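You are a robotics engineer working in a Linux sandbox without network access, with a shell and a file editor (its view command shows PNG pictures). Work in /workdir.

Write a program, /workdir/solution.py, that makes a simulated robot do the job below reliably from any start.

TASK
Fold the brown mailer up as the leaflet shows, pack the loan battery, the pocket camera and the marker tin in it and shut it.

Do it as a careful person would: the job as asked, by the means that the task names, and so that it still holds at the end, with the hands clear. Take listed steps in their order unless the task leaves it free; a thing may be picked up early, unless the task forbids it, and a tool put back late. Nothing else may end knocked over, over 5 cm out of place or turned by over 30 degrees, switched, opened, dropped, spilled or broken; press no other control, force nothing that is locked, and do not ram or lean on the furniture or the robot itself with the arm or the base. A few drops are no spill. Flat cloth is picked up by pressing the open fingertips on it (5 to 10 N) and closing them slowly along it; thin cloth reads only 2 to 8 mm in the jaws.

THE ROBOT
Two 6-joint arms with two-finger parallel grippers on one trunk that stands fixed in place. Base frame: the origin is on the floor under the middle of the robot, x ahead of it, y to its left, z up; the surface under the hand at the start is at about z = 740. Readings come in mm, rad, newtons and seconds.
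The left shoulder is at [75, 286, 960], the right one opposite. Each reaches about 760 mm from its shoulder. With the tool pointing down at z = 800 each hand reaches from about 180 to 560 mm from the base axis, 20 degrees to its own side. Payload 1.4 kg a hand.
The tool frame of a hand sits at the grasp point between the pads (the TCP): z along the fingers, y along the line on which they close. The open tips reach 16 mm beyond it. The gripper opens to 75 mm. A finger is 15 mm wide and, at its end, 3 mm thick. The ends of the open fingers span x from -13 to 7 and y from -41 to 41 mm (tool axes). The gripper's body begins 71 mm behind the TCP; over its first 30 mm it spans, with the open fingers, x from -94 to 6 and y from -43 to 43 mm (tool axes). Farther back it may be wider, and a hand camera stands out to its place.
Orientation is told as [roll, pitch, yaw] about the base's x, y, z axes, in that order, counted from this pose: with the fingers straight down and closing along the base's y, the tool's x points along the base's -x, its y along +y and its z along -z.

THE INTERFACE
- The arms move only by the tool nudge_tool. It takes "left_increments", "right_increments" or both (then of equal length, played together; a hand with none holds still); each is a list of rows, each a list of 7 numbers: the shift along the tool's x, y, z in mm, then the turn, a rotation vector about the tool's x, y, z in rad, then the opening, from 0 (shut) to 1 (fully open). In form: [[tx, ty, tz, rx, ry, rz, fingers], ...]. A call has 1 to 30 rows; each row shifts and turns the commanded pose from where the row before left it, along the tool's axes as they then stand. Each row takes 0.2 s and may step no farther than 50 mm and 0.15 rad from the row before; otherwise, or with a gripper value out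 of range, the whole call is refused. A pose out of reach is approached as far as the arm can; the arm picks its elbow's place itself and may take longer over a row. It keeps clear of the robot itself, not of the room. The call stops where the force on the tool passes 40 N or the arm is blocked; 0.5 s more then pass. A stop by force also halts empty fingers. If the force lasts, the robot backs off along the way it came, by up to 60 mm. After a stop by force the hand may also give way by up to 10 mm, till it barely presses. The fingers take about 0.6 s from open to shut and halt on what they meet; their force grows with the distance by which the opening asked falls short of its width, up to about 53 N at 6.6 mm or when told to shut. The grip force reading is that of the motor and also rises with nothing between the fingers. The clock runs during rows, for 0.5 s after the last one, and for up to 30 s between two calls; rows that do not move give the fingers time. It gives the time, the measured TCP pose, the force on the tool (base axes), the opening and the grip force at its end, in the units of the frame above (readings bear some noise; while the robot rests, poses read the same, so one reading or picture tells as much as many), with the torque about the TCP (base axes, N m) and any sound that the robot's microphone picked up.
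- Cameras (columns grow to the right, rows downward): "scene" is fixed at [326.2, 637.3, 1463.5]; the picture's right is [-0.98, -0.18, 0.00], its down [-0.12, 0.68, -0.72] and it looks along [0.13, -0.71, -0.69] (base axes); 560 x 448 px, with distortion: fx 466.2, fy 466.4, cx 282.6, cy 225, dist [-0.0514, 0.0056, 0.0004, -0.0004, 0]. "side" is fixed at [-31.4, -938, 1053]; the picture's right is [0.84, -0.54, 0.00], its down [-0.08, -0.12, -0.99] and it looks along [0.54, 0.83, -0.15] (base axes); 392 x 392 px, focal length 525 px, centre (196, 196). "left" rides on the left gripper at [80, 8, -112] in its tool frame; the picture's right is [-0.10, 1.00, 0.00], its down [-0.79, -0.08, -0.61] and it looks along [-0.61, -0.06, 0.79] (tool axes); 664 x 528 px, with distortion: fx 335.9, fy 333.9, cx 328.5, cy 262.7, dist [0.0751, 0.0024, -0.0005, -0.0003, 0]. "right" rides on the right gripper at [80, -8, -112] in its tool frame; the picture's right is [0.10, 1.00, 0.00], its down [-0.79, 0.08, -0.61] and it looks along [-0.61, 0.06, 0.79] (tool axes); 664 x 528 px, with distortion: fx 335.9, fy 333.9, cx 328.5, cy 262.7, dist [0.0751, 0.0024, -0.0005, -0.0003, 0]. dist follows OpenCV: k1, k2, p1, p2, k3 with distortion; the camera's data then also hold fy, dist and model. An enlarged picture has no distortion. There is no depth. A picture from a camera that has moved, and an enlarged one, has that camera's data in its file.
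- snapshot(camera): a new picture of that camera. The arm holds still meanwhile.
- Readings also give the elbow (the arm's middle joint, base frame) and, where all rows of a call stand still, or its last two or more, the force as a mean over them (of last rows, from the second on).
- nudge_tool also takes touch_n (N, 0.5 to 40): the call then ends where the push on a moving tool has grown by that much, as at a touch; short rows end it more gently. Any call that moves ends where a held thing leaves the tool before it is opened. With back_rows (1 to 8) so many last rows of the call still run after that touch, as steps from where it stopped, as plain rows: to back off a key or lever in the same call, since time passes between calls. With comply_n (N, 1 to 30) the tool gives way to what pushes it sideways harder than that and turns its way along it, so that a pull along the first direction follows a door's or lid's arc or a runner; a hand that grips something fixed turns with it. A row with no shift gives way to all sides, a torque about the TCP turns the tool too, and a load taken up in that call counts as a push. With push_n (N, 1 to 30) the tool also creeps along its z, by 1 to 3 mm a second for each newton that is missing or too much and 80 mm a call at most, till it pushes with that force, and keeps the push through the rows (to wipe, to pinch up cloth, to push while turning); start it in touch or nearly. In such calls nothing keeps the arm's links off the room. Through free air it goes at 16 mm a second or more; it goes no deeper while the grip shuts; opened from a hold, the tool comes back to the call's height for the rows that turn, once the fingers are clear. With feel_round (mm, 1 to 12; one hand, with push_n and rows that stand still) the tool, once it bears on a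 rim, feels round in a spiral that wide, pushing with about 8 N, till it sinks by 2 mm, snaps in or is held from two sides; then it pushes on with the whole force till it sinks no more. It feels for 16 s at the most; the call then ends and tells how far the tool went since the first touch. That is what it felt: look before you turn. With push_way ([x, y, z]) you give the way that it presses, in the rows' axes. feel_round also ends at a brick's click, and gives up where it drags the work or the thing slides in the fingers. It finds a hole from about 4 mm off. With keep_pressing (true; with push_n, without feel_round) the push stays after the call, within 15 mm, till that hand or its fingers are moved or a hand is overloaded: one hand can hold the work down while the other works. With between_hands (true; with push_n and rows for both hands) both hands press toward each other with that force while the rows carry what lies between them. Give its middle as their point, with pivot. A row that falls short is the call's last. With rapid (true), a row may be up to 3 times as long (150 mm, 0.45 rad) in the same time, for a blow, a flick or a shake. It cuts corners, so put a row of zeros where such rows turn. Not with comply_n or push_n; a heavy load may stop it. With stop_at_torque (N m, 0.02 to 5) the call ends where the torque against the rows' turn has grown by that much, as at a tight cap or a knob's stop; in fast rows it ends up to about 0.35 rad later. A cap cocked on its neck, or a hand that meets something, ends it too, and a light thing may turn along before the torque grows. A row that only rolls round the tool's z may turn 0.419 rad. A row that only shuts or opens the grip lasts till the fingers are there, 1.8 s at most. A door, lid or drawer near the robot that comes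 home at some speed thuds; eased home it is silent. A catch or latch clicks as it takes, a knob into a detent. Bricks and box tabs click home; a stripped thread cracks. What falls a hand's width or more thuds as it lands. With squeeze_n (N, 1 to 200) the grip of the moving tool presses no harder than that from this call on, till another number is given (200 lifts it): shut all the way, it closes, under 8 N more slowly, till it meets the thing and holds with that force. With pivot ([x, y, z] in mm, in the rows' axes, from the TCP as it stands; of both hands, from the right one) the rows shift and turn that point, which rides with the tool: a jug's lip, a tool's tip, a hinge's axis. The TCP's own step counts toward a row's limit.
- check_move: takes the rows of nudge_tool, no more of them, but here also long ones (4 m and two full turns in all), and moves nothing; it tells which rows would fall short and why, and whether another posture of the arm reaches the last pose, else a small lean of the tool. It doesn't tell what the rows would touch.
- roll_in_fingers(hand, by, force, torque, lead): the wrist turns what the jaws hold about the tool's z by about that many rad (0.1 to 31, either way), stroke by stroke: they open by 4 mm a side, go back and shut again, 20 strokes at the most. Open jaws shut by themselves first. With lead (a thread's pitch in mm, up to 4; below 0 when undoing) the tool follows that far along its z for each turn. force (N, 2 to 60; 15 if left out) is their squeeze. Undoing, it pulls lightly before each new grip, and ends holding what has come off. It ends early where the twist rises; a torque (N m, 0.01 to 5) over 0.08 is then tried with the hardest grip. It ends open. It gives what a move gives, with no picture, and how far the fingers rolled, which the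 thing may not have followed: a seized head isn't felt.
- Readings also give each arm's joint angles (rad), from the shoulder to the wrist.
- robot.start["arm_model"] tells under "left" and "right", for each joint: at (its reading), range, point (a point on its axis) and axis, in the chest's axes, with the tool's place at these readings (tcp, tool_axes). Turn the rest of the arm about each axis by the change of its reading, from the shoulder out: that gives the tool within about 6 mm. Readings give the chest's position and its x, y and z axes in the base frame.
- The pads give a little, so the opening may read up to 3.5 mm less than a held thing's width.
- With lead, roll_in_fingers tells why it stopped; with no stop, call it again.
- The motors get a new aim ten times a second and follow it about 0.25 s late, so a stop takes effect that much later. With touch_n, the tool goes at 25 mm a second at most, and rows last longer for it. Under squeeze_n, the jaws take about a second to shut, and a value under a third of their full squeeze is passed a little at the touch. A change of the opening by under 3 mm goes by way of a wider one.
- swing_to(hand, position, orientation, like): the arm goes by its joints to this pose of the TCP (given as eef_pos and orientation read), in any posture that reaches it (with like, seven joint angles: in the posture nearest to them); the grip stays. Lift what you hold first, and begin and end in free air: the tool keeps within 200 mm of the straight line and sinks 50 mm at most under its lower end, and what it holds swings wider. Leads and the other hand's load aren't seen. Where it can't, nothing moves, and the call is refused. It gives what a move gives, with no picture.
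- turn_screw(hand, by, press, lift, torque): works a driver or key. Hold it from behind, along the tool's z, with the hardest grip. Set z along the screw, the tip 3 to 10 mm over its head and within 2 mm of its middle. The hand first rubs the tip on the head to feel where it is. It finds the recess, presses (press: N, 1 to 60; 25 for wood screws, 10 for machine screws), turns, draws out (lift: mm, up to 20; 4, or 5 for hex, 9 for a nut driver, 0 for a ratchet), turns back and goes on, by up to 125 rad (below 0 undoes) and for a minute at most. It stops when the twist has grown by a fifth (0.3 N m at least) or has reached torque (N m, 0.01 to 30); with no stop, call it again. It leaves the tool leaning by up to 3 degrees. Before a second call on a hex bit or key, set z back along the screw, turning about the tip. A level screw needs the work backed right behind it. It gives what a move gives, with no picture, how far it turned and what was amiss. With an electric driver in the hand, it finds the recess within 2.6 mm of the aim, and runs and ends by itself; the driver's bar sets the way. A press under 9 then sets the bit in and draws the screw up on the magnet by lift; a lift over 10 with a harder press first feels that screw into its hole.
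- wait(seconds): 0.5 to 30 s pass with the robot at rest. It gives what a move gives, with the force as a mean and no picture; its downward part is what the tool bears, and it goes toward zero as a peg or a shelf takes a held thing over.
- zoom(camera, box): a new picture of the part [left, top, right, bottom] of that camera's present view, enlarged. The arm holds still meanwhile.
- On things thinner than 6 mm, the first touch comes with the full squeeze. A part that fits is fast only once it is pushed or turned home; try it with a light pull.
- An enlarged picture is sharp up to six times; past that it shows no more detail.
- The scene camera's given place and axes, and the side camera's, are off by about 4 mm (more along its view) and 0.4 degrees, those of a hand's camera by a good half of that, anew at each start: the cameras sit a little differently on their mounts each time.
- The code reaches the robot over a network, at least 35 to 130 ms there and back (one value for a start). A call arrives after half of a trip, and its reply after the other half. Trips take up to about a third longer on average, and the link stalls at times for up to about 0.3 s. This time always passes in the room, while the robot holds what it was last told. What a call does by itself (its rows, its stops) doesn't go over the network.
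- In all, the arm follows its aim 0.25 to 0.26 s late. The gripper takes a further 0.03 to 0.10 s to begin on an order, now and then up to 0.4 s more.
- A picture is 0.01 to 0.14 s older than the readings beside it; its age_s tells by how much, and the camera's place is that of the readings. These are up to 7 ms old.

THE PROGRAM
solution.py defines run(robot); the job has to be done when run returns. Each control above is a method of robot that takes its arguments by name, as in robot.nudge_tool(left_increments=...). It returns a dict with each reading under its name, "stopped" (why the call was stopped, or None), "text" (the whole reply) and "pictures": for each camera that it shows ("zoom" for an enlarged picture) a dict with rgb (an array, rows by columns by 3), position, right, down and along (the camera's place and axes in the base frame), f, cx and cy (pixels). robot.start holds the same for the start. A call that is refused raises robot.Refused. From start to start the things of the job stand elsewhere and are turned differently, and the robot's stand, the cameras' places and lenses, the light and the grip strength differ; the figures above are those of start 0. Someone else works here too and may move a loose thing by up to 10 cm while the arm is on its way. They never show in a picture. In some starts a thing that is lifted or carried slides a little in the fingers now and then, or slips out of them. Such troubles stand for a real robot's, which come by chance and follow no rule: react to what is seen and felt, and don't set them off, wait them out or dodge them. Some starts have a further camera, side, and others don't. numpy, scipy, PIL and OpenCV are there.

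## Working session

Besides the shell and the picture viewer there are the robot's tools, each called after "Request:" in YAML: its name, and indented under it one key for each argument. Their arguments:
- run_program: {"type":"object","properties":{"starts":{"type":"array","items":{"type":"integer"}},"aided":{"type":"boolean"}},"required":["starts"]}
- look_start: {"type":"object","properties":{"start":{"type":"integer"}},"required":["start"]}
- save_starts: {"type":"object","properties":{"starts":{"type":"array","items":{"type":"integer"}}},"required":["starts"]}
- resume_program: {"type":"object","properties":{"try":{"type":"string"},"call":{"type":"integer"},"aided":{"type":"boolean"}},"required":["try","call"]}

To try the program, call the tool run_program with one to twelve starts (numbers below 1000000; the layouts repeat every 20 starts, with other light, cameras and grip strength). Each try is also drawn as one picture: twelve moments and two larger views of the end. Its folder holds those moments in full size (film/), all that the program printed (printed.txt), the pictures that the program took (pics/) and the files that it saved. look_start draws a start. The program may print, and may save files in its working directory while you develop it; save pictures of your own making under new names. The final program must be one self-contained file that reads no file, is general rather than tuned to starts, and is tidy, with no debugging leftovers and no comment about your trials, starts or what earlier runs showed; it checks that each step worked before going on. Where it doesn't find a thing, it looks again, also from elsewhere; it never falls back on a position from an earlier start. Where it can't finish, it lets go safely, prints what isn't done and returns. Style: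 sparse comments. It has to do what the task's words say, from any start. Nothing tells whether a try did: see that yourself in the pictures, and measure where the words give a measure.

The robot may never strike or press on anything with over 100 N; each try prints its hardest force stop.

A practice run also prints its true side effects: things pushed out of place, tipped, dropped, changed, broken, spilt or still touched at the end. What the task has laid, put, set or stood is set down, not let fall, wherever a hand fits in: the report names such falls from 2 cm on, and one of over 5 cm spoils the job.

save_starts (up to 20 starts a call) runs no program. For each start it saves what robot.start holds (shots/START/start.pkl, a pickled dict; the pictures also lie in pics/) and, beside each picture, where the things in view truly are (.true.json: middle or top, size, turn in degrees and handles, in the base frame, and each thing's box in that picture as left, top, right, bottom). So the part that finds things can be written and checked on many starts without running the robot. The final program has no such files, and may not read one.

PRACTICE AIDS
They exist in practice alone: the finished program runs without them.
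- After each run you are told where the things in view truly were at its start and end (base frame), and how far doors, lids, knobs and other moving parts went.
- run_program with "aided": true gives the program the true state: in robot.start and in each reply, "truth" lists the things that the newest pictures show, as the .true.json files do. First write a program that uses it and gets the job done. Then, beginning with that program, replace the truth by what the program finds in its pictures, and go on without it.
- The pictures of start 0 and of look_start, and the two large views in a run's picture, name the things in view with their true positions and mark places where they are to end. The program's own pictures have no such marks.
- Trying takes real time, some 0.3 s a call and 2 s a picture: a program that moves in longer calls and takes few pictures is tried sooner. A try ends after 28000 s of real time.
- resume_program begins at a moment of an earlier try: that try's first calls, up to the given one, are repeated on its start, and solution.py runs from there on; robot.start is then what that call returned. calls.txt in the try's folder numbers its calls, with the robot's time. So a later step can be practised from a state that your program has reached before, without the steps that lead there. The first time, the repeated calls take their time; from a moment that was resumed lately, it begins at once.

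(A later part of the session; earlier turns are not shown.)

```bash
cd /workdir/dev; cat i_fold.py
```

```text
# ---------------------------------------------------------------- folding

LID_ATTITUDE = (78, 76, -90)
FRONT_ATTITUDE = (45, 38, 45)
EAR_KEYS = {'front': ((-18, 70, 42, -30), (60, 70, 52, -80), (110, 75, 57, -90), (148, 80, 60, -90)),
            'back': ((-18, 95, 48, -90), (45, 75, 50, -90), (100, 58, 57, -90), (148, 50, 58, -90))}
ROLL_FROM_RAISED = ((35, 15, 55), (50, 25, 48), (65, 32, 42), (80, 40, 35), (90, 50, 25), (90, 60, 10))
ROLL_FROM_FLAT = ((25, 0, 62), (37, 0, 56), (50, 0, 50), (65, 2, 43), (80, 5, 36), (90, 15, 30), (90, 30, 25), (90, 45, 18),
                  (90, 60, 10))


def rolled(angles, s):
    return angles['top' + MARK[s]] + angles['inner' + MARK[s]]


def hold_flap(bench, s):
    bench.hold(s, (135, 0), (55, 42, -45), 45)


def straddle(bench, s):
    """Holds the box with the fingers wide apart, so that it cannot turn."""
    bench.hold(s, (100, 5), (0, 33, 0), 90, 0.92)


def catch_flap(bench, s, v, force):
    """Pushes on a side flap's edge and carries it up by friction, till the crease of the wall top gives."""
    def at(angle, radius):
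        out, up = way(angle)
        return bench.tip(s, (95.7 + radius * out, v, radius * up), (0, 0, 0))

    def press(angle, along, lift=0.0):
        out, up = way(angle)
        return bench.push(s, -along * out - lift * up, 0, lift * out - along * up)
    bench.bring(s, at(0, 115), 0.0, 12)
    bench.go(s, -2 * UP, (at(0, 108.5), press(0, force, -2)), step=12)
    bench.go(s, *[(at(a, r), press(a, f, 0.3)) for a, r, f in ((5, 107, force), (15, 105, force), (22, 103, 2.6), (30, 99, 2.3), (40, 93, 2))],
             step=4)
    bench.go(s, (at(25, 112), FREE), at(25, 135), step=10)
    bench.angles['top' + MARK[s]] = 15


def lift_flap(bench, s, *holder):
    tries = itertools.cycle(((22, 3.0), (5, 3.6), (30, 2.6), (-12, 4.0)))

    def act():
        bench.hold(-s, *holder)
        catch_flap(bench, s, *next(tries))
    bench.ensure('lift a side flap', lambda a: rolled(a, s) > 12, act, {'top' + MARK[s]: (0, 50)}, 12)


def pinch_flap(bench, s):
    """Takes hold of a raised side flap; returns the hand's pose."""
    T = bench.tip(s, (174, 0, 27), (90, 45, -90))
    bench.bring(s, T @ pose(p=[0, 0, -35]), 0.8, 10)
    bench.go(s, T, step=12)
    bench.pinch(s, 50)
    return T


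def prop_up(bench, s):
    """One hand tilts the blank about its front edge, so that the other can slip its fingers under the lid."""
    pinch = pinch_flap(bench, s)

    def tilted(angle, lift=0.0):
        return shifted(about(apply(bench.place, [0, -103, 0]), bench.place[:3, 0] * np.radians(angle)) @ pinch, lift * UP)
    bench.bring(-s, bench.tip(-s, (155, 150, 32), LID_ATTITUDE), 0.0, 25, 60)
    bench.go(s, tilted(27, 14), step=8, turn=0.05)
    show(bench, 'lifted')
    bench.go(-s, bench.tip(-s, (60, 155, 32), LID_ATTITUDE), step=12)
    bench.go(s, tilted(14), step=6, turn=0.04)
    bench.go(s, 0.7, tilted(14) @ pose(p=[0, 0, -60]), step=12)
    show(bench, 'propped')


def under_lid(bench, s, crease, angle, force=0.0):
    """The pose and push with which the fingers turn the lid, and all up to the crease, about that crease."""
    if crease == 'front':
        return bench.behind(s, 'lid', {crease: angle}, (60, 155), LID_ATTITUDE, force, 'front')
    T, push = bench.behind(s, 'lid', {crease: angle}, (60, np.interp(angle, (60, 110), (158, 136))), LID_ATTITUDE, force)
    return shifted(T, max(0, TABLE + 32 - apply(T, TIP)[2]) * UP), push


def bend_by_lid(bench, s, crease, start, most, end, force, seconds):
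    bench.go(s, *[under_lid(bench, s, crease, a, force) for a in range(start, most + 1, 4)], step=13)
    show(bench, crease + ' over')
    bench.rig.wait(seconds)
    bench.go(s, *[under_lid(bench, s, crease, a) for a in np.linspace(most - 8, end, 10)], step=16)


def start_creases(bench, s):
    """Gives the front and the back crease a first bend, so that the walls stand off the table. The fingers stay under the lid."""
    lift_flap(bench, -s, (10, 22), (85, 50, -90))
    prop_up(bench, -s)
    if bench.angles['front'] < 15:
        bench.hold(-s, (-10, -71), (55, 34, 30))
        bend_by_lid(bench, s, 'front', 18, 80, 15, 0.5, 5)
        bench.angles['front'] = 33
    bench.hold(-s, *BASE_HOLD, 50)
    bend_by_lid(bench, s, 'back', 34, 82, 18, 0.9, 3)
    bench.angles.update({'back': 38, 'wing' + MARK[s]: 19})
    bench.holds[s] = 'lid'
    bench.shift(-s, 20, -15, 40)


def raise_back(bench, s):
    if s not in bench.holds and bench.angles['back'] < 50:
        start_creases(bench, s)
    hold_flap(bench, -s)
    if s not in bench.holds:
        bench.bring(s, bench.tip(s, (160, 165, 32), LID_ATTITUDE), 0.0, 20, 60)
        bench.go(s, bench.tip(s, (60, 165, 32), LID_ATTITUDE))
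    bend_by_lid(bench, s, 'back', min(70, int(bench.angles['back'])), 160, 72, 0.9, 25)
    bench.angles['back'] = 88
    bench.shift(s, 120, 0, 0)


def swing(bench, s, panel, spot, keys, force=0.0, step=8):
    """Follows a panel round its crease with the shut fingers. Keys are (angle, heading, lean, twist)."""
    keys = np.array(keys, float)
    ways = np.vstack([np.linspace(a, b, int(np.ceil(abs(b - a).max() / 8)) + 1)[1:] for a, b in zip(keys, keys[1:])])
    bench.go(s, *[bench.behind(s, panel, {**bench.angles, panel: angle}, spot, attitude, force) for angle, *attitude in ways], step=step)


def raise_front(bench, s, u=-55):
    """Takes the front wall up by its edge, then over by its face."""
    hold_flap(bench, -s)
    start = min(bench.angles['front'], 62)
    points = apply(inv(bench.place) @ bench.tip(s, (u, 0, 0), FRONT_ATTITUDE), FINGERS)
    rise = min(17.0, 51.7 * way(start)[1] - 6)
    ahead = points[abs(points[:, 2] - rise) < 2, 1].max()

    def at(angle, radius, press=0.0, lift=0.0):
        out, up = way(angle)
        return (bench.tip(s, (u, -51 - radius * out - ahead, radius * up - rise), FRONT_ATTITUDE),
                bench.push(s, 0, press * out + lift * up, lift * out - press * up))
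    bench.bring(s, at(start - 2, 68)[0], 0.0, 20)
    bench.go(s, at(start, 51.7, 1.2, 0.2), *[at(a, 51.7, 0.8, 1.2) for a in np.arange(start + 8, 71, 8)], step=6)
    swing(bench, s, 'front', (u, -103 + rise), ((70, *FRONT_ATTITUDE), (160, *FRONT_ATTITUDE)), 1.6)
    show(bench, 'front over')
    bench.rig.wait(25)
    swing(bench, s, 'front', (u, -92), ((160, *FRONT_ATTITUDE), (70, *FRONT_ATTITUDE)), 0, 14)
    bench.angles['front'] = 88


def bend_wing(bench, s, goal):
    """Pinches a wing and turns it to an angle, from where it springs part of the way back."""
    name, lid = 'wing' + MARK[s], panel_frames(bench.angles)['lid']
    start = bench.angles[name]

    def at(angle, radius=13):
        out, up = way(angle)
        return bench.tip(s, apply(lid, [87.4 + radius * out, 150, CARD / 2 + radius * up]), (90 - angle, 66, 0), (-2, 0, 15.6))
    bench.bring(s, at(start, 58), 0.7, 10)
    bench.go(s, at(start), step=15)
    bench.pinch(s)
    bench.go(s, *[at(a) for a in np.linspace(start, goal, 8)])
    end = bench.angles[name] = start + 0.6 * (goal - start)
    bench.go(s, at(end), 0.25, at(end, 62))


def fold_ear(bench, s, wall):
    straddle(bench, -s)
    panel, keys = wall + ' ear' + MARK[s], EAR_KEYS[wall]
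    spot = (127, 66 if wall == 'back' else -66)
    first = bench.behind(s, panel, {**bench.angles, panel: keys[0][0]}, spot, keys[0][1:])[0]
    bench.bring(s, shifted(first, bench.push(s, 45, 0, 8)), 0.0, 20, 70)
    bench.go(s, first, step=12)
    swing(bench, s, panel, spot, keys, 0.4)
    show(bench, panel + ' over')
    bench.rig.wait(8)
    swing(bench, s, panel, spot, (keys[3], keys[2], (80, *keys[2][1:])))
    bench.angles[panel] = 85
    bench.shift(s, 55, 0, 25)


def square_wall(bench, s, wall):
    """Pushes the front or the back wall upright."""
    straddle(bench, -s)
    panel, spot, attitude = ('front', (55, -92), FRONT_ATTITUDE) if wall == 'front' else ('lid', (55, 125), LID_ATTITUDE)
    first = bench.behind(s, panel, {wall: min(66, bench.angles[wall] - 12)}, spot, attitude)[0]
    aside = shifted(first, bench.push(s, 120, 0, 0) if wall == 'back' else 45 * UP)
    bench.bring(s, aside, 0.0, 0, 90)
    bench.go(s, first)
    bench.go(s, *[bench.behind(s, panel, {wall: a}, spot, attitude, f) for a, f in ((80, 0.4), (88, 1.0), (94, 1.6))], step=4)
    show(bench, wall + ' pushed')
    bench.rig.wait(4)
    bench.go(s, (first, FREE), aside, step=15)
    bench.angles[wall] = 86


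def on_side(outer, turned, radius, off=0.0):
    """A point at some distance along the inner wall and off its outer face, and that face's normal."""
    F = panel_frames({'outer+': outer, 'top+': min(turned, 90), 'inner+': max(turned - 90, 0)})['inner+']
    return apply(F, [152.6 + radius, -8, CARD / 2 - off]), -F[:3, 2]


def astride(outward):
    return 0, 35, 0, outward


BASE_HOLD = ((42, -3), (60, 35, 5))


def raise_side(bench, s):
    """Pinches the inner wall and pulls the outer wall up by it."""
    def at(outer, turned):
        return bench.tip(s, on_side(outer, turned, 32)[0], astride(90 - outer - turned))
    if bench.angles['outer' + MARK[s]] < 10:
        lift_flap(bench, s, *BASE_HOLD)
    bench.hold(-s, *BASE_HOLD)
    start = max(0, bench.angles['outer' + MARK[s]] - 5)
    bench.bring(s, at(start, 45 - start * 0.4) @ pose(p=[0, 0, -35]), 0.7, 10)
    bench.go(s, at(start, 45 - start * 0.4), step=12)
    bench.pinch(s)
    bench.go(s, *[at(a, 45 - a * 0.4) for a in np.linspace(start, 90, 10)], step=8)
    show(bench, 'raised')
    bench.go(s, at(70, 15), at(55, 20), step=10)
    bench.go(s, 0.5, at(55, 20) @ pose(p=[0, 0, -45]))
    bench.angles['outer' + MARK[s]] = 40


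def rolling(bench, s, outer, turned, outward, spare=None, force=1.2):
    point, normal = on_side(outer, turned, 36, 1.5 if spare else 3.5)
    width = 0 if spare is None else max(0, (96.5 + spare - point[0]) / way(outward)[0])
    return (bench.tip(s, point, astride(outward), (0, width / 2 + 1.2, 15.6)), width / 75,
            bench.push(s, *(-force * normal - [0.4, 0, 0])))


def roll_side(bench, s, keys):
    """The leading finger rolls the inner wall over, the other comes down outside; the jaws shut and draw the tab home."""
    rig, hand = bench.rig, HAND[s]
    bench.go(s, *[rolling(bench, s, *k) for k in keys], step=7)
    show(bench, 'over')
    bench.go(s, rolling(bench, s, 90, 62, 8, 16), step=7)
    bench.go(s, *[rolling(bench, s, 90, *k, 1.8) for k in ((75, 8, 16), (90, 8, 15), (105, 7, 14), (120, 6, 12), (133, 5, 9),
                                                           (146, 3, 6), (158, 2, 4))], step=6)
    show(bench, 'down', hand)
    shut, clicks = bench.tip(s, (93.5, -5, 19), astride(0)), rig.clicks
    rig.play({hand: rig.line(hand, (shut, 0.12, FREE), step=3) + [(shut, 0.0, FREE)] * 8}, squeeze_n=50)
    for pull in (0, 6, 10):
        if rig.width(hand) > 8:
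            rig.play({hand: [(shut, 0.0, pull * UP)] * 8})
    show(bench, 'shut %.1f %s' % (rig.width(hand), bench.reached(s)), hand)
    rig.play({hand: [(shut, 0.0, -f * UP) for f in (0, 0, 0, 4, 8, 11, 14, 16, 18, 18)]}, squeeze_n=8)
    show(bench, 'drawn %.1f %s' % (rig.width(hand), bench.reached(s)), hand)
    bench.go(s, (bench.tip(s, (93.5, -5, bench.reached(s)[2]), astride(0)), FREE), 0.25)
    bench.shift(s, 0, -12, 60)
    home = rig.clicks > clicks
    bench.angles.update({'outer' + MARK[s]: 90 if home else 75, 'top' + MARK[s]: 90, 'inner' + MARK[s]: 90 if home else 20})


def clamp(bench, s, v=-18, height=32, lean=46, press=8):
    """Holds the box by a finished side wall."""
    if bench.holds.get(s) != height:
        bench.bring(s, bench.tip(s, (93.5, v, height), (0, lean, 0)), 0.35, 72 - height)
        bench.rig.grasp(HAND[s], 25)
        bench.go(s, -press * UP)
        bench.holds[s] = height


def unclamp(bench, s):
    if s in bench.holds:
        bench.go(s, FREE, 0.3)
        bench.shift(s, 0, -12, 60)


def roll_raised_side(bench, s):
    bench.bring(s, shifted(rolling(bench, s, *ROLL_FROM_RAISED[0])[0], bench.push(s, 25, 0, -3)), 0.0, 25, 60)
    roll_side(bench, s, ROLL_FROM_RAISED)


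def first_side(bench, s):
    outer = 'outer' + MARK[s]
    bench.ensure('raise the first side wall', lambda a: a[outer] > 28, lambda: raise_side(bench, s), side_ranges(s, 70, 60))
    bench.hold(-s, *BASE_HOLD)
    roll_raised_side(bench, s)


def second_side(bench, s):
    """The other hand tilts the box by its finished wall, so that the fingers get under the flat flap."""
    clamp(bench, -s, -5, 16, 35, 16)
    if bench.angles['outer' + MARK[s]] > 35:
        return roll_raised_side(bench, s)
    flat, first = bench.rig[HAND[-s]].target, rolling(bench, s, 16, 0, 66)[0]
    bench.bring(s, shifted(first, bench.push(s, 50, 0, 0)), 0.0, 20, 80)
    bench.go(-s, FREE, about(apply(bench.place, [-96.5 * s, 0, 0]), -s * bench.place[:3, 1] * np.radians(13)) @ flat, turn=0.04)
    show(bench, 'tilted')
    bench.go(s, first, step=12)
    bench.go(-s, flat, -16 * UP, turn=0.04)
    show(bench, 'under')
    roll_side(bench, s, ROLL_FROM_FLAT)


def side_ranges(s, outer, turned):
    return {'outer' + MARK[s]: (0, outer), 'top' + MARK[s]: (0, turned)}


def fold_back(bench, s):
    wing = 'wing' + MARK[s]
    bench.ensure('start the front and back creases', lambda a: a['front'] > 14 and a['back'] > 22, lambda: start_creases(bench, s),
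                 {'front': (0, 60), 'back': (0, 70), wing: (0, 50), 'top' + MARK[-s]: (0, 50)})
    bench.ensure('raise the back wall', lambda a: a['back'] > 78, lambda: raise_back(bench, s), {'back': (20, 110), wing: (0, 50)})


def straighten_wing(bench, s):
    straddle(bench, -s)
    bend_wing(bench, s, -14)


def fold_front_and_ears(bench, s):
    wing = 'wing' + MARK[s]
    bench.ensure('raise the front wall', lambda a: a['front'] > 78, lambda: raise_front(bench, s), {'front': (0, 115)})
    bench.ensure('straighten the wing', lambda a: a[wing] < 9, lambda: straighten_wing(bench, s), {wing: (-25, 50)}, 2, False)
    for side in (s, -s):
        for wall in ('front', 'back'):
            ear = wall + ' ear' + MARK[side]
            bench.ensure(f'fold the {HAND[side]} {wall} ear', lambda a: a[ear] > 70, lambda: fold_ear(bench, side, wall),
                         {wall: (65, 105), ear: (0, 120)})
        if side == s:
            straddle(bench, s)
            bench.shift(-s, 0, -40, 70)
    for wall in ('front', 'back'):
        bench.ensure(f'square the {wall} wall', lambda a: a[wall] > 85, lambda: square_wall(bench, -s, wall), {wall: (65, 105)}, 2, False)
    bench.shift(s, 0, -40, 70)
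    bench.inspect()


def fold_sides(bench, s):
    for side, act in ((-s, first_side), (s, second_side)):
        bench.ensure(f'lock the {HAND[side]} side wall', lambda a: rolled(a, side) > 165 and a['outer' + MARK[side]] > 82,
                     lambda: act(bench, side), side_ranges(side, 95, 180), 4)
        names = [name + MARK[side] for name in ('outer', 'top', 'inner', 'front ear', 'back ear')]
        bench.angles.update(dict.fromkeys(names, 90.0))
        bench.locked += names
        if side == -s:
            bench.shift(s, 25, -8, 50)
            bench.shift(s, 65, -4, 30)
    unclamp(bench, -s)
```

```bash
cd /workdir/dev; cat j_shut.py k_job.py f_track.py
```

```text
# ---------------------------------------------------------------- shutting

def fold_tuck(bench, s):
    """Pinches the tuck flap by its corner and turns it forward."""
    def at(angle):
        F = bench.place @ panel_frames({**bench.angles, 'lid': bench.angles['lid'] - 0.12 * (angle - start), 'tuck': angle})['tuck']
        R = F[:3, :3] @ tool_axes([-s * 0.94, -0.34, 0], [0, -1, 0])
        return pose(R, apply(F, [s * 62, 220, CARD / 2]) - R @ TIP)
    start = bench.angles['tuck']
    clamp(bench, -s)
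    bench.bring(s, at(start) @ pose(p=[0, 0, -45]), 0.7, 0)
    bench.go(s, at(start), step=15)
    bench.pinch(s)
    bench.go(s, *[at(a) for a in np.linspace(start, 90, 10)])
    show(bench, 'tuck over')
    bench.rig.wait(8)
    bench.go(s, *[at(a) for a in range(90, 49, -10)])
    bench.go(s, 0.2, at(50) @ pose(p=[0, 0, -60]))
    bench.angles['tuck'] = 48


def fold_wing(bench, s):
    """The leading finger takes the wing round, the other passes behind the lid, and the jaws press the fold."""
    rig, hand, name = bench.rig, HAND[s], 'wing' + MARK[s]
    clamp(bench, -s)
    bench.ensure('start a wing', lambda a: a[name] > 22, lambda: bend_wing(bench, s, 70), {name: (-20, 70)})
    lid = panel_frames(bench.angles)['lid']

    def at(angle, radius, off, force=0.0, open_to=None):
        out, up = way(angle)
        point = apply(lid, [87.4 + radius * out + off * up, 143, radius * up - off * out])
        width = 0 if open_to is None else radius * up - off * out + open_to
        return (bench.tip(s, point, (90, 66, 0), (-2, width / 2 + 1.2, 15.6)), width / 75,
                bench.push(s, *(force * lid[:3, :3] @ [-up, 0, out])))
    bench.bring(s, shifted(at(0, 65, 6)[0], bench.push(s, 0, -15, 0)), 0.0, 0, 90)
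    bench.go(s, at(0, 60, 8), at(5, 33, 6), step=15)
    bench.go(s, *[at(a, 30, 2, 0.9) for a in (25, 40, 55)], step=7)
    bench.go(s, *[at(a, 29, 2, 1.3, 14) for a in (70, 85, 100, 115, 130)], step=6)
    shut = bench.tip(s, apply(lid, [62, 143, 4]), (90, 66, 0), (-2, 0, 15.6))
    rig.play({hand: rig.line(hand, at(140, 30, 2, 1.0, 9), (shut, 0.1, FREE), step=4) + [(shut, 0.0, FREE)] * 5}, squeeze_n=12)
    show(bench, 'wing shut %.1f' % rig.width(hand))
    bench.go(s, at(130, 30, 2, 0, 10), at(105, 36, 3, 0, 10), at(80, 40, 6, 0, 10), step=8)
    bench.shift(s, 45, 0, 15)
    bench.angles[name] = 94


def on_tuck(bench, s, lid, tuck, force, drag=0.0):
    angles = {**bench.angles, 'back': 90, 'lid': lid, 'tuck': tuck}
    T, push = bench.behind(s, 'tuck', angles, (12, 229), (45, np.interp(lid + tuck, (60, 170), (20, 56)), 45), force)
    return T, push + drag * (bench.place @ panel_frames(angles)['tuck'])[:3, 1]


def on_lid(bench, s, lid, force, drag=0.0):
    angles = {**bench.angles, 'back': 91, 'lid': lid}
    attitude = (np.interp(lid, (10, 50), (103, 88)), np.interp(lid, (10, 20, 80), (63, 60, 45)), -90)
    T, push = bench.behind(s, 'lid', angles, (10, 186), attitude, force)
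    return T, push + drag * (bench.place @ panel_frames(angles)['lid'])[:3, 1]


def shut_lid(bench, s):
    """One hand steers the tuck flap in behind the front wall while the other lowers the lid."""
    rig = bench.rig
    bench.bring(s, on_tuck(bench, s, -4, 35, 0)[0], 0.0, 20, 225)
    bench.go(s, *[on_tuck(bench, s, *k) for k in ((-4, 50, 0.6), (0, 65, 1.6), (6, 76, 2), (14, 82, 2.2), (22, 86, 2.3), (18, 98, 2.6),
                                                  (13, 110, 2.9), (10, 121, 3.1, 0.4), (8, 130, 3.2, 0.7))], step=5)
    bench.angles.update(lid=8, tuck=130)
    show(bench, 'tuck over')
    bench.bring(-s, shifted(on_lid(bench, -s, 8, 0)[0], bench.push(-s, 0, 22, 3)), 0.0, 25, 180)
    bench.go(-s, on_lid(bench, -s, 8, 0), on_lid(bench, -s, 8, 1), step=8)
    for keys in (((11, 125), (14, 120), (18, 116), (22, 114), (26, 113), (30, 112)), ((34, 112), (38, 112), (42, 112), (46, 112), (50, 112), (55, 111)),
                 ((60, 110), (64, 110), (68, 109), (71, 108), (74, 106))):
        rig.play({HAND[s]: rig.line(HAND[s], *[on_tuck(bench, s, a, t, np.interp(t, (110, 130), (1.8, 3))) for a, t in keys], step=20),
                  HAND[-s]: rig.line(HAND[-s], *[on_lid(bench, -s, a, 1.4, 0.3) for a, _ in keys], step=20)})
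        bench.angles.update(lid=keys[-1][0], tuck=keys[-1][1])
        show(bench, 'lid %d' % keys[-1][0])
    bench.shift(s, 20, -30, 25)
    bench.go(-s, *[on_lid(bench, -s, a, f) for a, f in ((80, 2), (86, 3), (90, 6), (91, 8))], step=3)
    bench.angles.update(lid=90, tuck=90)
    show(bench, 'pressed')
    rig.wait(28)
    bench.shift(-s, 0, 0, 40)


def shut(bench, s):
    for side in (s, -s):
        name = 'wing' + MARK[side]
        bench.ensure(f'fold the {HAND[side]} wing', lambda a: a[name] > 88, lambda: fold_wing(bench, side), {name: (0, 125)})
        if side == s:
            unclamp(bench, -s)
            bench.inspect()
    bench.ensure('fold the tuck flap', lambda a: a['tuck'] > 35, lambda: fold_tuck(bench, -s), {'lid': (-15, 20), 'tuck': (0, 80)})
    unclamp(bench, s)
    bench.inspect()
    bench.ensure('shut the lid', lambda a: a['back'] + a['lid'] > 174, lambda: shut_lid(bench, -s), {'lid': (0, 95), 'tuck': (30, 120)}, 1)


# ---------------------------------------------------------------- the job

SLOTS = {'battery': (-1, 50.5, 3), 'camera': (1, 52.5, 4), 'tin': (1, 2, 8)}


def slide_to(bench, goal, zones):
    """Clears the way and drags the mailer to the goal; it turns where it has room to."""
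    for _ in range(7):
        distance, angle = gap(bench.place, goal)
        if distance < 9 and angle < 0.05:
            return
        stop = goal
        if angle > 0.7:
            middle = apply(goal, BLANK_MIDDLE)
            stop = shifted(goal, [min(0, bench.table.edge + 165 - middle[0]), 0, 0])
        swept = [(on_the_way(bench.place, stop, t), 1, BLANK_ZONES) for t in np.linspace(0, 1, 13)]
        clear_zones(bench, swept, zones)
        try:
            drag(bench, stop, bench.table.edge)
        except Mishap as mishap:
            print('While trying to slide the mailer:', mishap)
            bench.let_go()
        bench.inspect()
    if gap(bench.place, goal)[0] > 25 or gap(bench.place, goal)[1] > 0.15:
        raise Unfinished('could not slide the mailer into place')


def realign(bench):
    """Brings the mailer back to where it is worked on: by a finished wall or a raised flap, or flat under the fingertips."""
    distance, angle = gap(bench.place, bench.home)
    walls = [s for s in HAND if 'outer' + MARK[s] in bench.locked]
    flaps = [s for s in HAND if 12 < rolled(bench.angles, s) < 45 and bench.angles['outer' + MARK[s]] < 10]
    if distance < 20 and angle < 0.12 or not (walls or flaps or bench.angles['back'] < 45):
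        return
    note('realign', round(distance), round(angle * 57))
    bench.let_go()
    if not walls and not flaps:
        return slide_to(bench, bench.home, [])
    s = min(walls or flaps, key=lambda s: distance_to(HAND[s], apply(bench.place, [150 * s, 0, 0])))
    bench.watch(-s)
    if walls:
        clamp(bench, s, press=0)
    else:
        pinch_flap(bench, s)
    held = inv(bench.place) @ bench.rig[HAND[s]].target
    bench.go(s, *[blend(bench.place, bench.home, t) @ held for t in (0.25, 0.5, 0.75, 1)], step=8, turn=0.04)
    bench.place = bench.home
    bench.let_go()
    bench.inspect()


def packed(bench, name):
    u, v, _ = np.abs(apply(inv(bench.place) @ bench.things[name], footprint(name))).max(0)
    return u < 92 and v < 54


def pack(bench, name):
    """Sets a thing down in its slot, with the hand leaning away from the lid and from the nearer side wall."""
    locate(bench, name)
    if not grasps(bench, name, bench.things[name], True):
        move_aside(bench, name, [(bench.place, 1, ((-170, 170, -90, 110),))])
        locate(bench, name)
    if not grasps(bench, name, bench.things[name], True):
        raise Mishap('it cannot be grasped')
    _, s, turn, lean = grasps(bench, name, bench.things[name], True)[0]
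    side, u, v = SLOTS[name]
    v -= 9 * way(turn)[0] * (name == 'camera')
    place = bench.place @ planar(side * u, v, np.radians(90 - turn), CARD)
    carry(bench, name, (s, turn, lean), place, True, -4 * side * (u > 20))
    bench.shift(s, 15, -25, 25)


def pack_all(bench):
    for name in THINGS:
        for _ in range(4):
            bench.inspect()
            try:
                pack(bench, name)
                show(bench, 'packed ' + name)
                break
            except Mishap as mishap:
                print('While trying to pack the ' + name + ':', mishap)
                bench.let_go()
            for s in HAND:
                go_round(bench, s)
        else:
            raise Unfinished('could not pack the ' + name)
    bench.inspect()


def set_up(bench):
    """Finds the mat and the things; returns the side that leads in folding, and where to fold the back and the rest."""
    rig = bench.rig
    views = [rig.look('scene')]
    for hand in HANDS:
        views += [view for x in (380, 600) for *_, view in take_views(rig, hand, vec(x, 240 * SIDE[hand], TABLE), ((340, 0, 0),))]
    table = bench.table = Table(views, bench.place)
    for name in THINGS:
        fits = [(fit, view) for view in views[1:] for fit in [find_thing(view, name, table.edge)] if fit is not None]
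        if fits:
            bench.things[name] = max(fits, key=lambda x: x[0][1] - gap(x[0][0], x[1].place)[0] / 1500)[0][0]
    for name in THINGS:
        if name not in bench.things:
            locate(bench, name)
    y = np.clip(table.middle / 4, -15, 25)
    first, second = (planar(x, y, -np.pi / 2) for x in (np.clip(405, table.edge + 100, table.edge + 150), max(405, table.edge + 72)))
    return 1 if table.middle < -30 else -1, first, second if gap(first, second)[0] > 15 else first


def prepare(bench):
    s, first, second = set_up(bench)
    note('table', bench.table.edge, bench.table.right, bench.table.left, s, first[:2, 3])
    slide_to(bench, first, [(first, s, BACK_ZONES), (second, s, SIDE_ZONES)])
    clear_zones(bench, [(bench.place, s, BACK_ZONES)], [(second, s, SIDE_ZONES)])
    clear_zones(bench, [(bench.place, s, BACK_ZONES), (bench.place, s, SIDE_ZONES)][:1 + (first is second)])
    bench.place = resurvey(bench.rig, bench.place)
    bench.home = first
    anchor(bench)
    bench.inspect()
    return s, second


def fold_and_pack(bench, s, second):
    fold_back(bench, s)
    bench.home = second
    clear_zones(bench, [(second, s, SIDE_ZONES)])
    fold_front_and_ears(bench, s)
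    fold_sides(bench, s)
    pack_all(bench)
    shut(bench, s)


# ---------------------------------------------------------------- following the mailer as it is folded

NAMES = list(PANELS)
CORNERS = np.array([np.vstack([p[3], np.repeat(p[3][-1:], 13 - len(p[3]), 0)]) for p in PANELS.values()])


def lineage(name):
    return [] if name is None else lineage(PANELS[name][0]) + [name]


def panel_edges():
    """Points along all outlines: place, outward normal, panel, and whether the card is cut there."""
    parts = [edge_samples(panel[3], 6) for panel in PANELS.values()]
    points, normals = (np.vstack(x) for x in zip(*parts))
    cut = ~np.any([inside(panel[3], points + 0.7 * normals) for panel in PANELS.values()], 0)
    return points + [0, 0, CARD / 2], normals, np.repeat(np.arange(len(parts)), [len(p[0]) for p in parts]), cut


EDGE_POINTS, EDGE_NORMALS, EDGE_PANEL, EDGE_CUT = panel_edges()
CARRIES = np.array([[a in lineage(b) for b in NAMES] for a in NAMES])


def first_hits(frames, eye, points):
    """How far along the line from the eye to each point (at 1) the nearest panel lies."""
    start = np.einsum('pk,pkj->pj', eye - frames[:, :3, 3], frames[:, :3, :3]) - [0, 0, CARD / 2]
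    rays = (points - eye) @ frames[:, :3, :3]
    t = -start[:, 2:] / (rays[..., 2] + 1e-9)
    x, y = start[:, :1] + t * rays[..., 0], start[:, 1:2] + t * rays[..., 1]
    low, high = CORNERS.min(1), CORNERS.max(1)
    p, n = np.nonzero((t > 0) & (x > low[:, :1]) & (x < high[:, :1]) & (y > low[:, 1:]) & (y < high[:, 1:]))
    a, b, x, y = CORNERS[p, :-1], CORNERS[p, 1:], x[p, n, None], y[p, n, None]
    b = np.concatenate([b[:, :-1], a[:, :1]], 1)
    rise = b[..., 1] - a[..., 1]
    hit = (((a[..., 1] > y) != (b[..., 1] > y))
           & (x < a[..., 0] + (y - a[..., 1]) * (b[..., 0] - a[..., 0]) / np.where(rise == 0, 1e-9, rise))).sum(1) % 2 == 1
    nearest = np.full(len(points), np.inf)
    np.minimum.at(nearest, n[hit], t[p, n][hit])
    return nearest


def edge_layers(view):
    """Per pixel: red tint, strength of lines, card, mat."""
    if not hasattr(view, 'layers'):
        smooth = cv2.GaussianBlur(view.rgb, (0, 0), 1.0)
        light = np.log(cv2.GaussianBlur(view.rgb[..., 1], (0, 0), 0.7) + 12)
        lines = cv2.GaussianBlur(np.hypot(*np.gradient(light)), (0, 0), 1.2)
        view.layers = np.dstack([np.clip(tints(view.rgb)[0], -0.55, 0.25), lines, is_card(smooth), is_mat(smooth)]).astype(np.float32)
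    return view.layers


def match_edges(view, frames, reach, chosen=slice(None)):
    """For the model's edges in view: point, panel, normal, how far out along it the edge shows, if found, if it could be."""
    eye, F = view.place[:3, 3], frames[EDGE_PANEL[chosen]]
    P = np.einsum('nij,nj->ni', F[:, :3, :3], EDGE_POINTS[chosen]) + F[:, :3, 3]
    out = np.einsum('nij,nj->ni', F[:, :3, :3], EDGE_NORMALS[chosen])
    along, distance = np.cross(F[:, :3, 2], out), np.linalg.norm(P - eye, axis=1)
    m = np.cross(P - eye, along) / distance[:, None]
    size = np.linalg.norm(m, axis=1)
    m *= (np.where((m * out).sum(1) < 0, -1, 1) / (size + 1e-9))[:, None]
    own, beyond = (first_hits(frames, eye, np.vstack([P - 0.3 * m, P + 3 * m])).reshape(2, -1) - 1) * distance
    outline = np.isinf(beyond)
    use = (own > -3) & (size > 0.3) & (outline | (EDGE_CUT[chosen] & (beyond > 4))) & ((P - eye) @ view.place[:3, 2] > 0.55 * distance)
    P, m, along, outline, F = (x[use] for x in (P, m, along, outline, F))
    if not len(P):
        return P, EDGE_PANEL[:0], m, np.zeros(0), np.zeros(0, bool), np.zeros(0, bool)
    step = max(0.4, reach / 20)
    side, half = int(round(max(2.4 / step, 2))), int(round(max(0.8 / step, 1)))
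    offsets = step * np.arange(-int(reach / step) - side, int(reach / step) + side + 1)
    uv = view.project(P + (outline * CARD / 2 * abs((m * F[:, :3, 2]).sum(1)))[:, None] * m)
    across, tangent = view.project(P + m) - view.project(P), view.project(P + along) - view.project(P)
    line = np.float32(uv[:, None] + across[:, None] * offsets[:, None])
    red, lines, card, mat = sum(cv2.remap(edge_layers(view), line + np.float32(k * tangent[:, None]), None, cv2.INTER_LINEAR)
                                for k in (-2, 0, 2)).transpose(2, 0, 1) / 3
    drop = (np.roll(red, half, 1) - np.roll(red, -half, 1))[:, side:-side] / 0.15
    ridge = (lines[:, side:-side] - (lines[:, :-2 * side] + lines[:, 2 * side:]) / 2) / 0.012
    score = np.where(outline[:, None], drop, ridge)
    valid = (card[:, :-2 * side] > 0.6) & (np.where(outline[:, None], mat, card)[:, 2 * side:] > 0.6) & (score > 1)
    valid[:, 1:-1] &= (score[:, 1:-1] >= score[:, :-2]) & (score[:, 1:-1] >= score[:, 2:])
    at, height = peaks(score, valid * np.exp(-0.7 * (offsets[side:-side] / reach) ** 2) * np.minimum(1, 4 / np.maximum(score, 1)))
    clear = (card + mat)[:, [0, -1]].min(1) > 0.6
    return P, EDGE_PANEL[chosen][use], m, offsets[side] + step * at, height > 0, clear & (outline | (card[:, -1] > 0.6))


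def stacked(place, angles):
    return place @ np.array(list(panel_frames(angles).values()))


def support(views, place, angles, chosen=slice(None), reach=2.4):
    """The numbers of model edge points that the pictures confirm and that they refute."""
    matches = [match_edges(view, stacked(place, angles), reach, chosen) for view in views]
    return sum(m[4].sum() for m in matches), sum((m[5] & ~m[4]).sum() for m in matches)


def refine(views, place, angles, spreads, reaches, slip=15.0):
    """Fits the place and the creases named in spreads to the edges; returns them with the standard errors."""
    free = [NAMES.index(name) for name in spreads]
    x0 = np.r_[place[:2, 3], np.degrees(yaw_of(place)), [angles.get(name, 0) for name in spreads]]
    x, prior = x0.copy(), np.diag(np.r_[slip, slip, slip / 2, list(spreads.values())] ** -2.0)
    for reach in reaches:
        frames = stacked(place, angles)
        P, panel, m, miss, found, _ = (np.concatenate(a) for a in zip(*[match_edges(view, frames, reach) for view in views]))
        P, panel, m, miss = P[found], panel[found], m[found], miss[found]
        turns = [(place[:3, 3], UP, True)] + [(apply(frames[i], PANELS[NAMES[i]][1]), frames[i, :3, :3] @ PANELS[NAMES[i]][2],
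                                               CARRIES[i, panel]) for i in free]
        J = np.column_stack([m[:, :2]] + [(np.cross(axis, P - at) * m).sum(1) * moved * np.pi / 180 for at, axis, moved in turns])
        step = np.zeros(len(x))
        for scale in np.array([0.8, 0.4, 0.25, 0.2]) * reach:
            weight = 0.25 / (1 + ((miss - J @ step) / max(scale, 0.6)) ** 2) / max(scale, 0.6) ** 2
            normal = J.T @ (J * weight[:, None]) + prior
            step = np.linalg.solve(normal, J.T @ (weight * miss) + prior @ (x0 - x))
        x += step
        place, angles = planar(x[0], x[1], np.radians(x[2])), {**angles, **dict(zip(spreads, x[3:]))}
    return place, angles, dict(zip(('x', 'y', 'yaw', *spreads), np.sqrt(np.diag(np.linalg.inv(normal)))))


def search(views, place, angles):
    """The place near a poor guess at which the most of the mailer falls on card."""
    points = np.vstack([apply(F, EDGE_POINTS[EDGE_PANEL == i][::4] - 4 * EDGE_NORMALS[EDGE_PANEL == i][::4])
                        for i, F in enumerate(panel_frames(angles).values())])
    shifts = np.stack(np.meshgrid(*[np.arange(-120, 121, 8.0)] * 2, [0]), -1).reshape(-1, 3)
    maps = [edge_layers(view)[..., 2] - 2 * edge_layers(view)[..., 3] for view in views]
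    best = (-np.inf, place)
    for yaw in np.radians(np.arange(-60, 61, 5)):
        turned = about(apply(place, points.mean(0)), yaw * UP) @ place
        P = apply(turned, points) + shifts[:, None]
        scores = sum(cv2.remap(m, np.float32(view.project(P)), None, cv2.INTER_NEAREST).mean(1) for m, view in zip(maps, views))
        scores = scores - np.linalg.norm(shifts, axis=1) / 2000 - abs(yaw) / 20
        best = max(best, (scores.max(), shifted(turned, shifts[scores.argmax()])), key=lambda x: x[0])
    return best[1]


def follow(views, place, angles, ranges, locked):
    """The mailer's place and crease angles. Creases named in ranges are searched there; the rest stay near their values."""
    place, angles, _ = refine(views, place, angles, {}, (30, 20, 12, 8, 5))
    loose = {name: 3.0 for name in NAMES[1:] if abs(angles[name]) > 1 and name not in locked}
    for name, (low, high) in ranges.items():
        chosen, tries = CARRIES[NAMES.index(name), EDGE_PANEL], np.arange(low, high + 1, 5.0)
        scores = [np.dot(support(views, place, {**angles, name: a}, chosen, 4), (1, -0.7)) - abs(a - angles.get(name, 0)) / 30 for a in tries]
        angles = {**angles, name: tries[np.argmax(scores)]}
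        loose[name] = 8.0
    return refine(views, place, angles, loose, (8, 5, 3, 2.4))


def track(views, place, angles, ranges, locked):
    """Follows the mailer from where it was; looks for it farther off if the pictures do not bear that out."""
    fit = follow(views, place, angles, ranges, locked)
    confirmed, refuted = support(views, *fit[:2])
    note('support', confirmed, refuted)
    if confirmed < 30 + 1.5 * refuted:
        other = follow(views, search(views, place, angles), angles, ranges, locked)
        note('searched', *support(views, *other[:2]))
        if np.dot(support(views, *other[:2]), (1, -0.7)) > confirmed - 0.7 * refuted + 10:
            return other
    return fit
```

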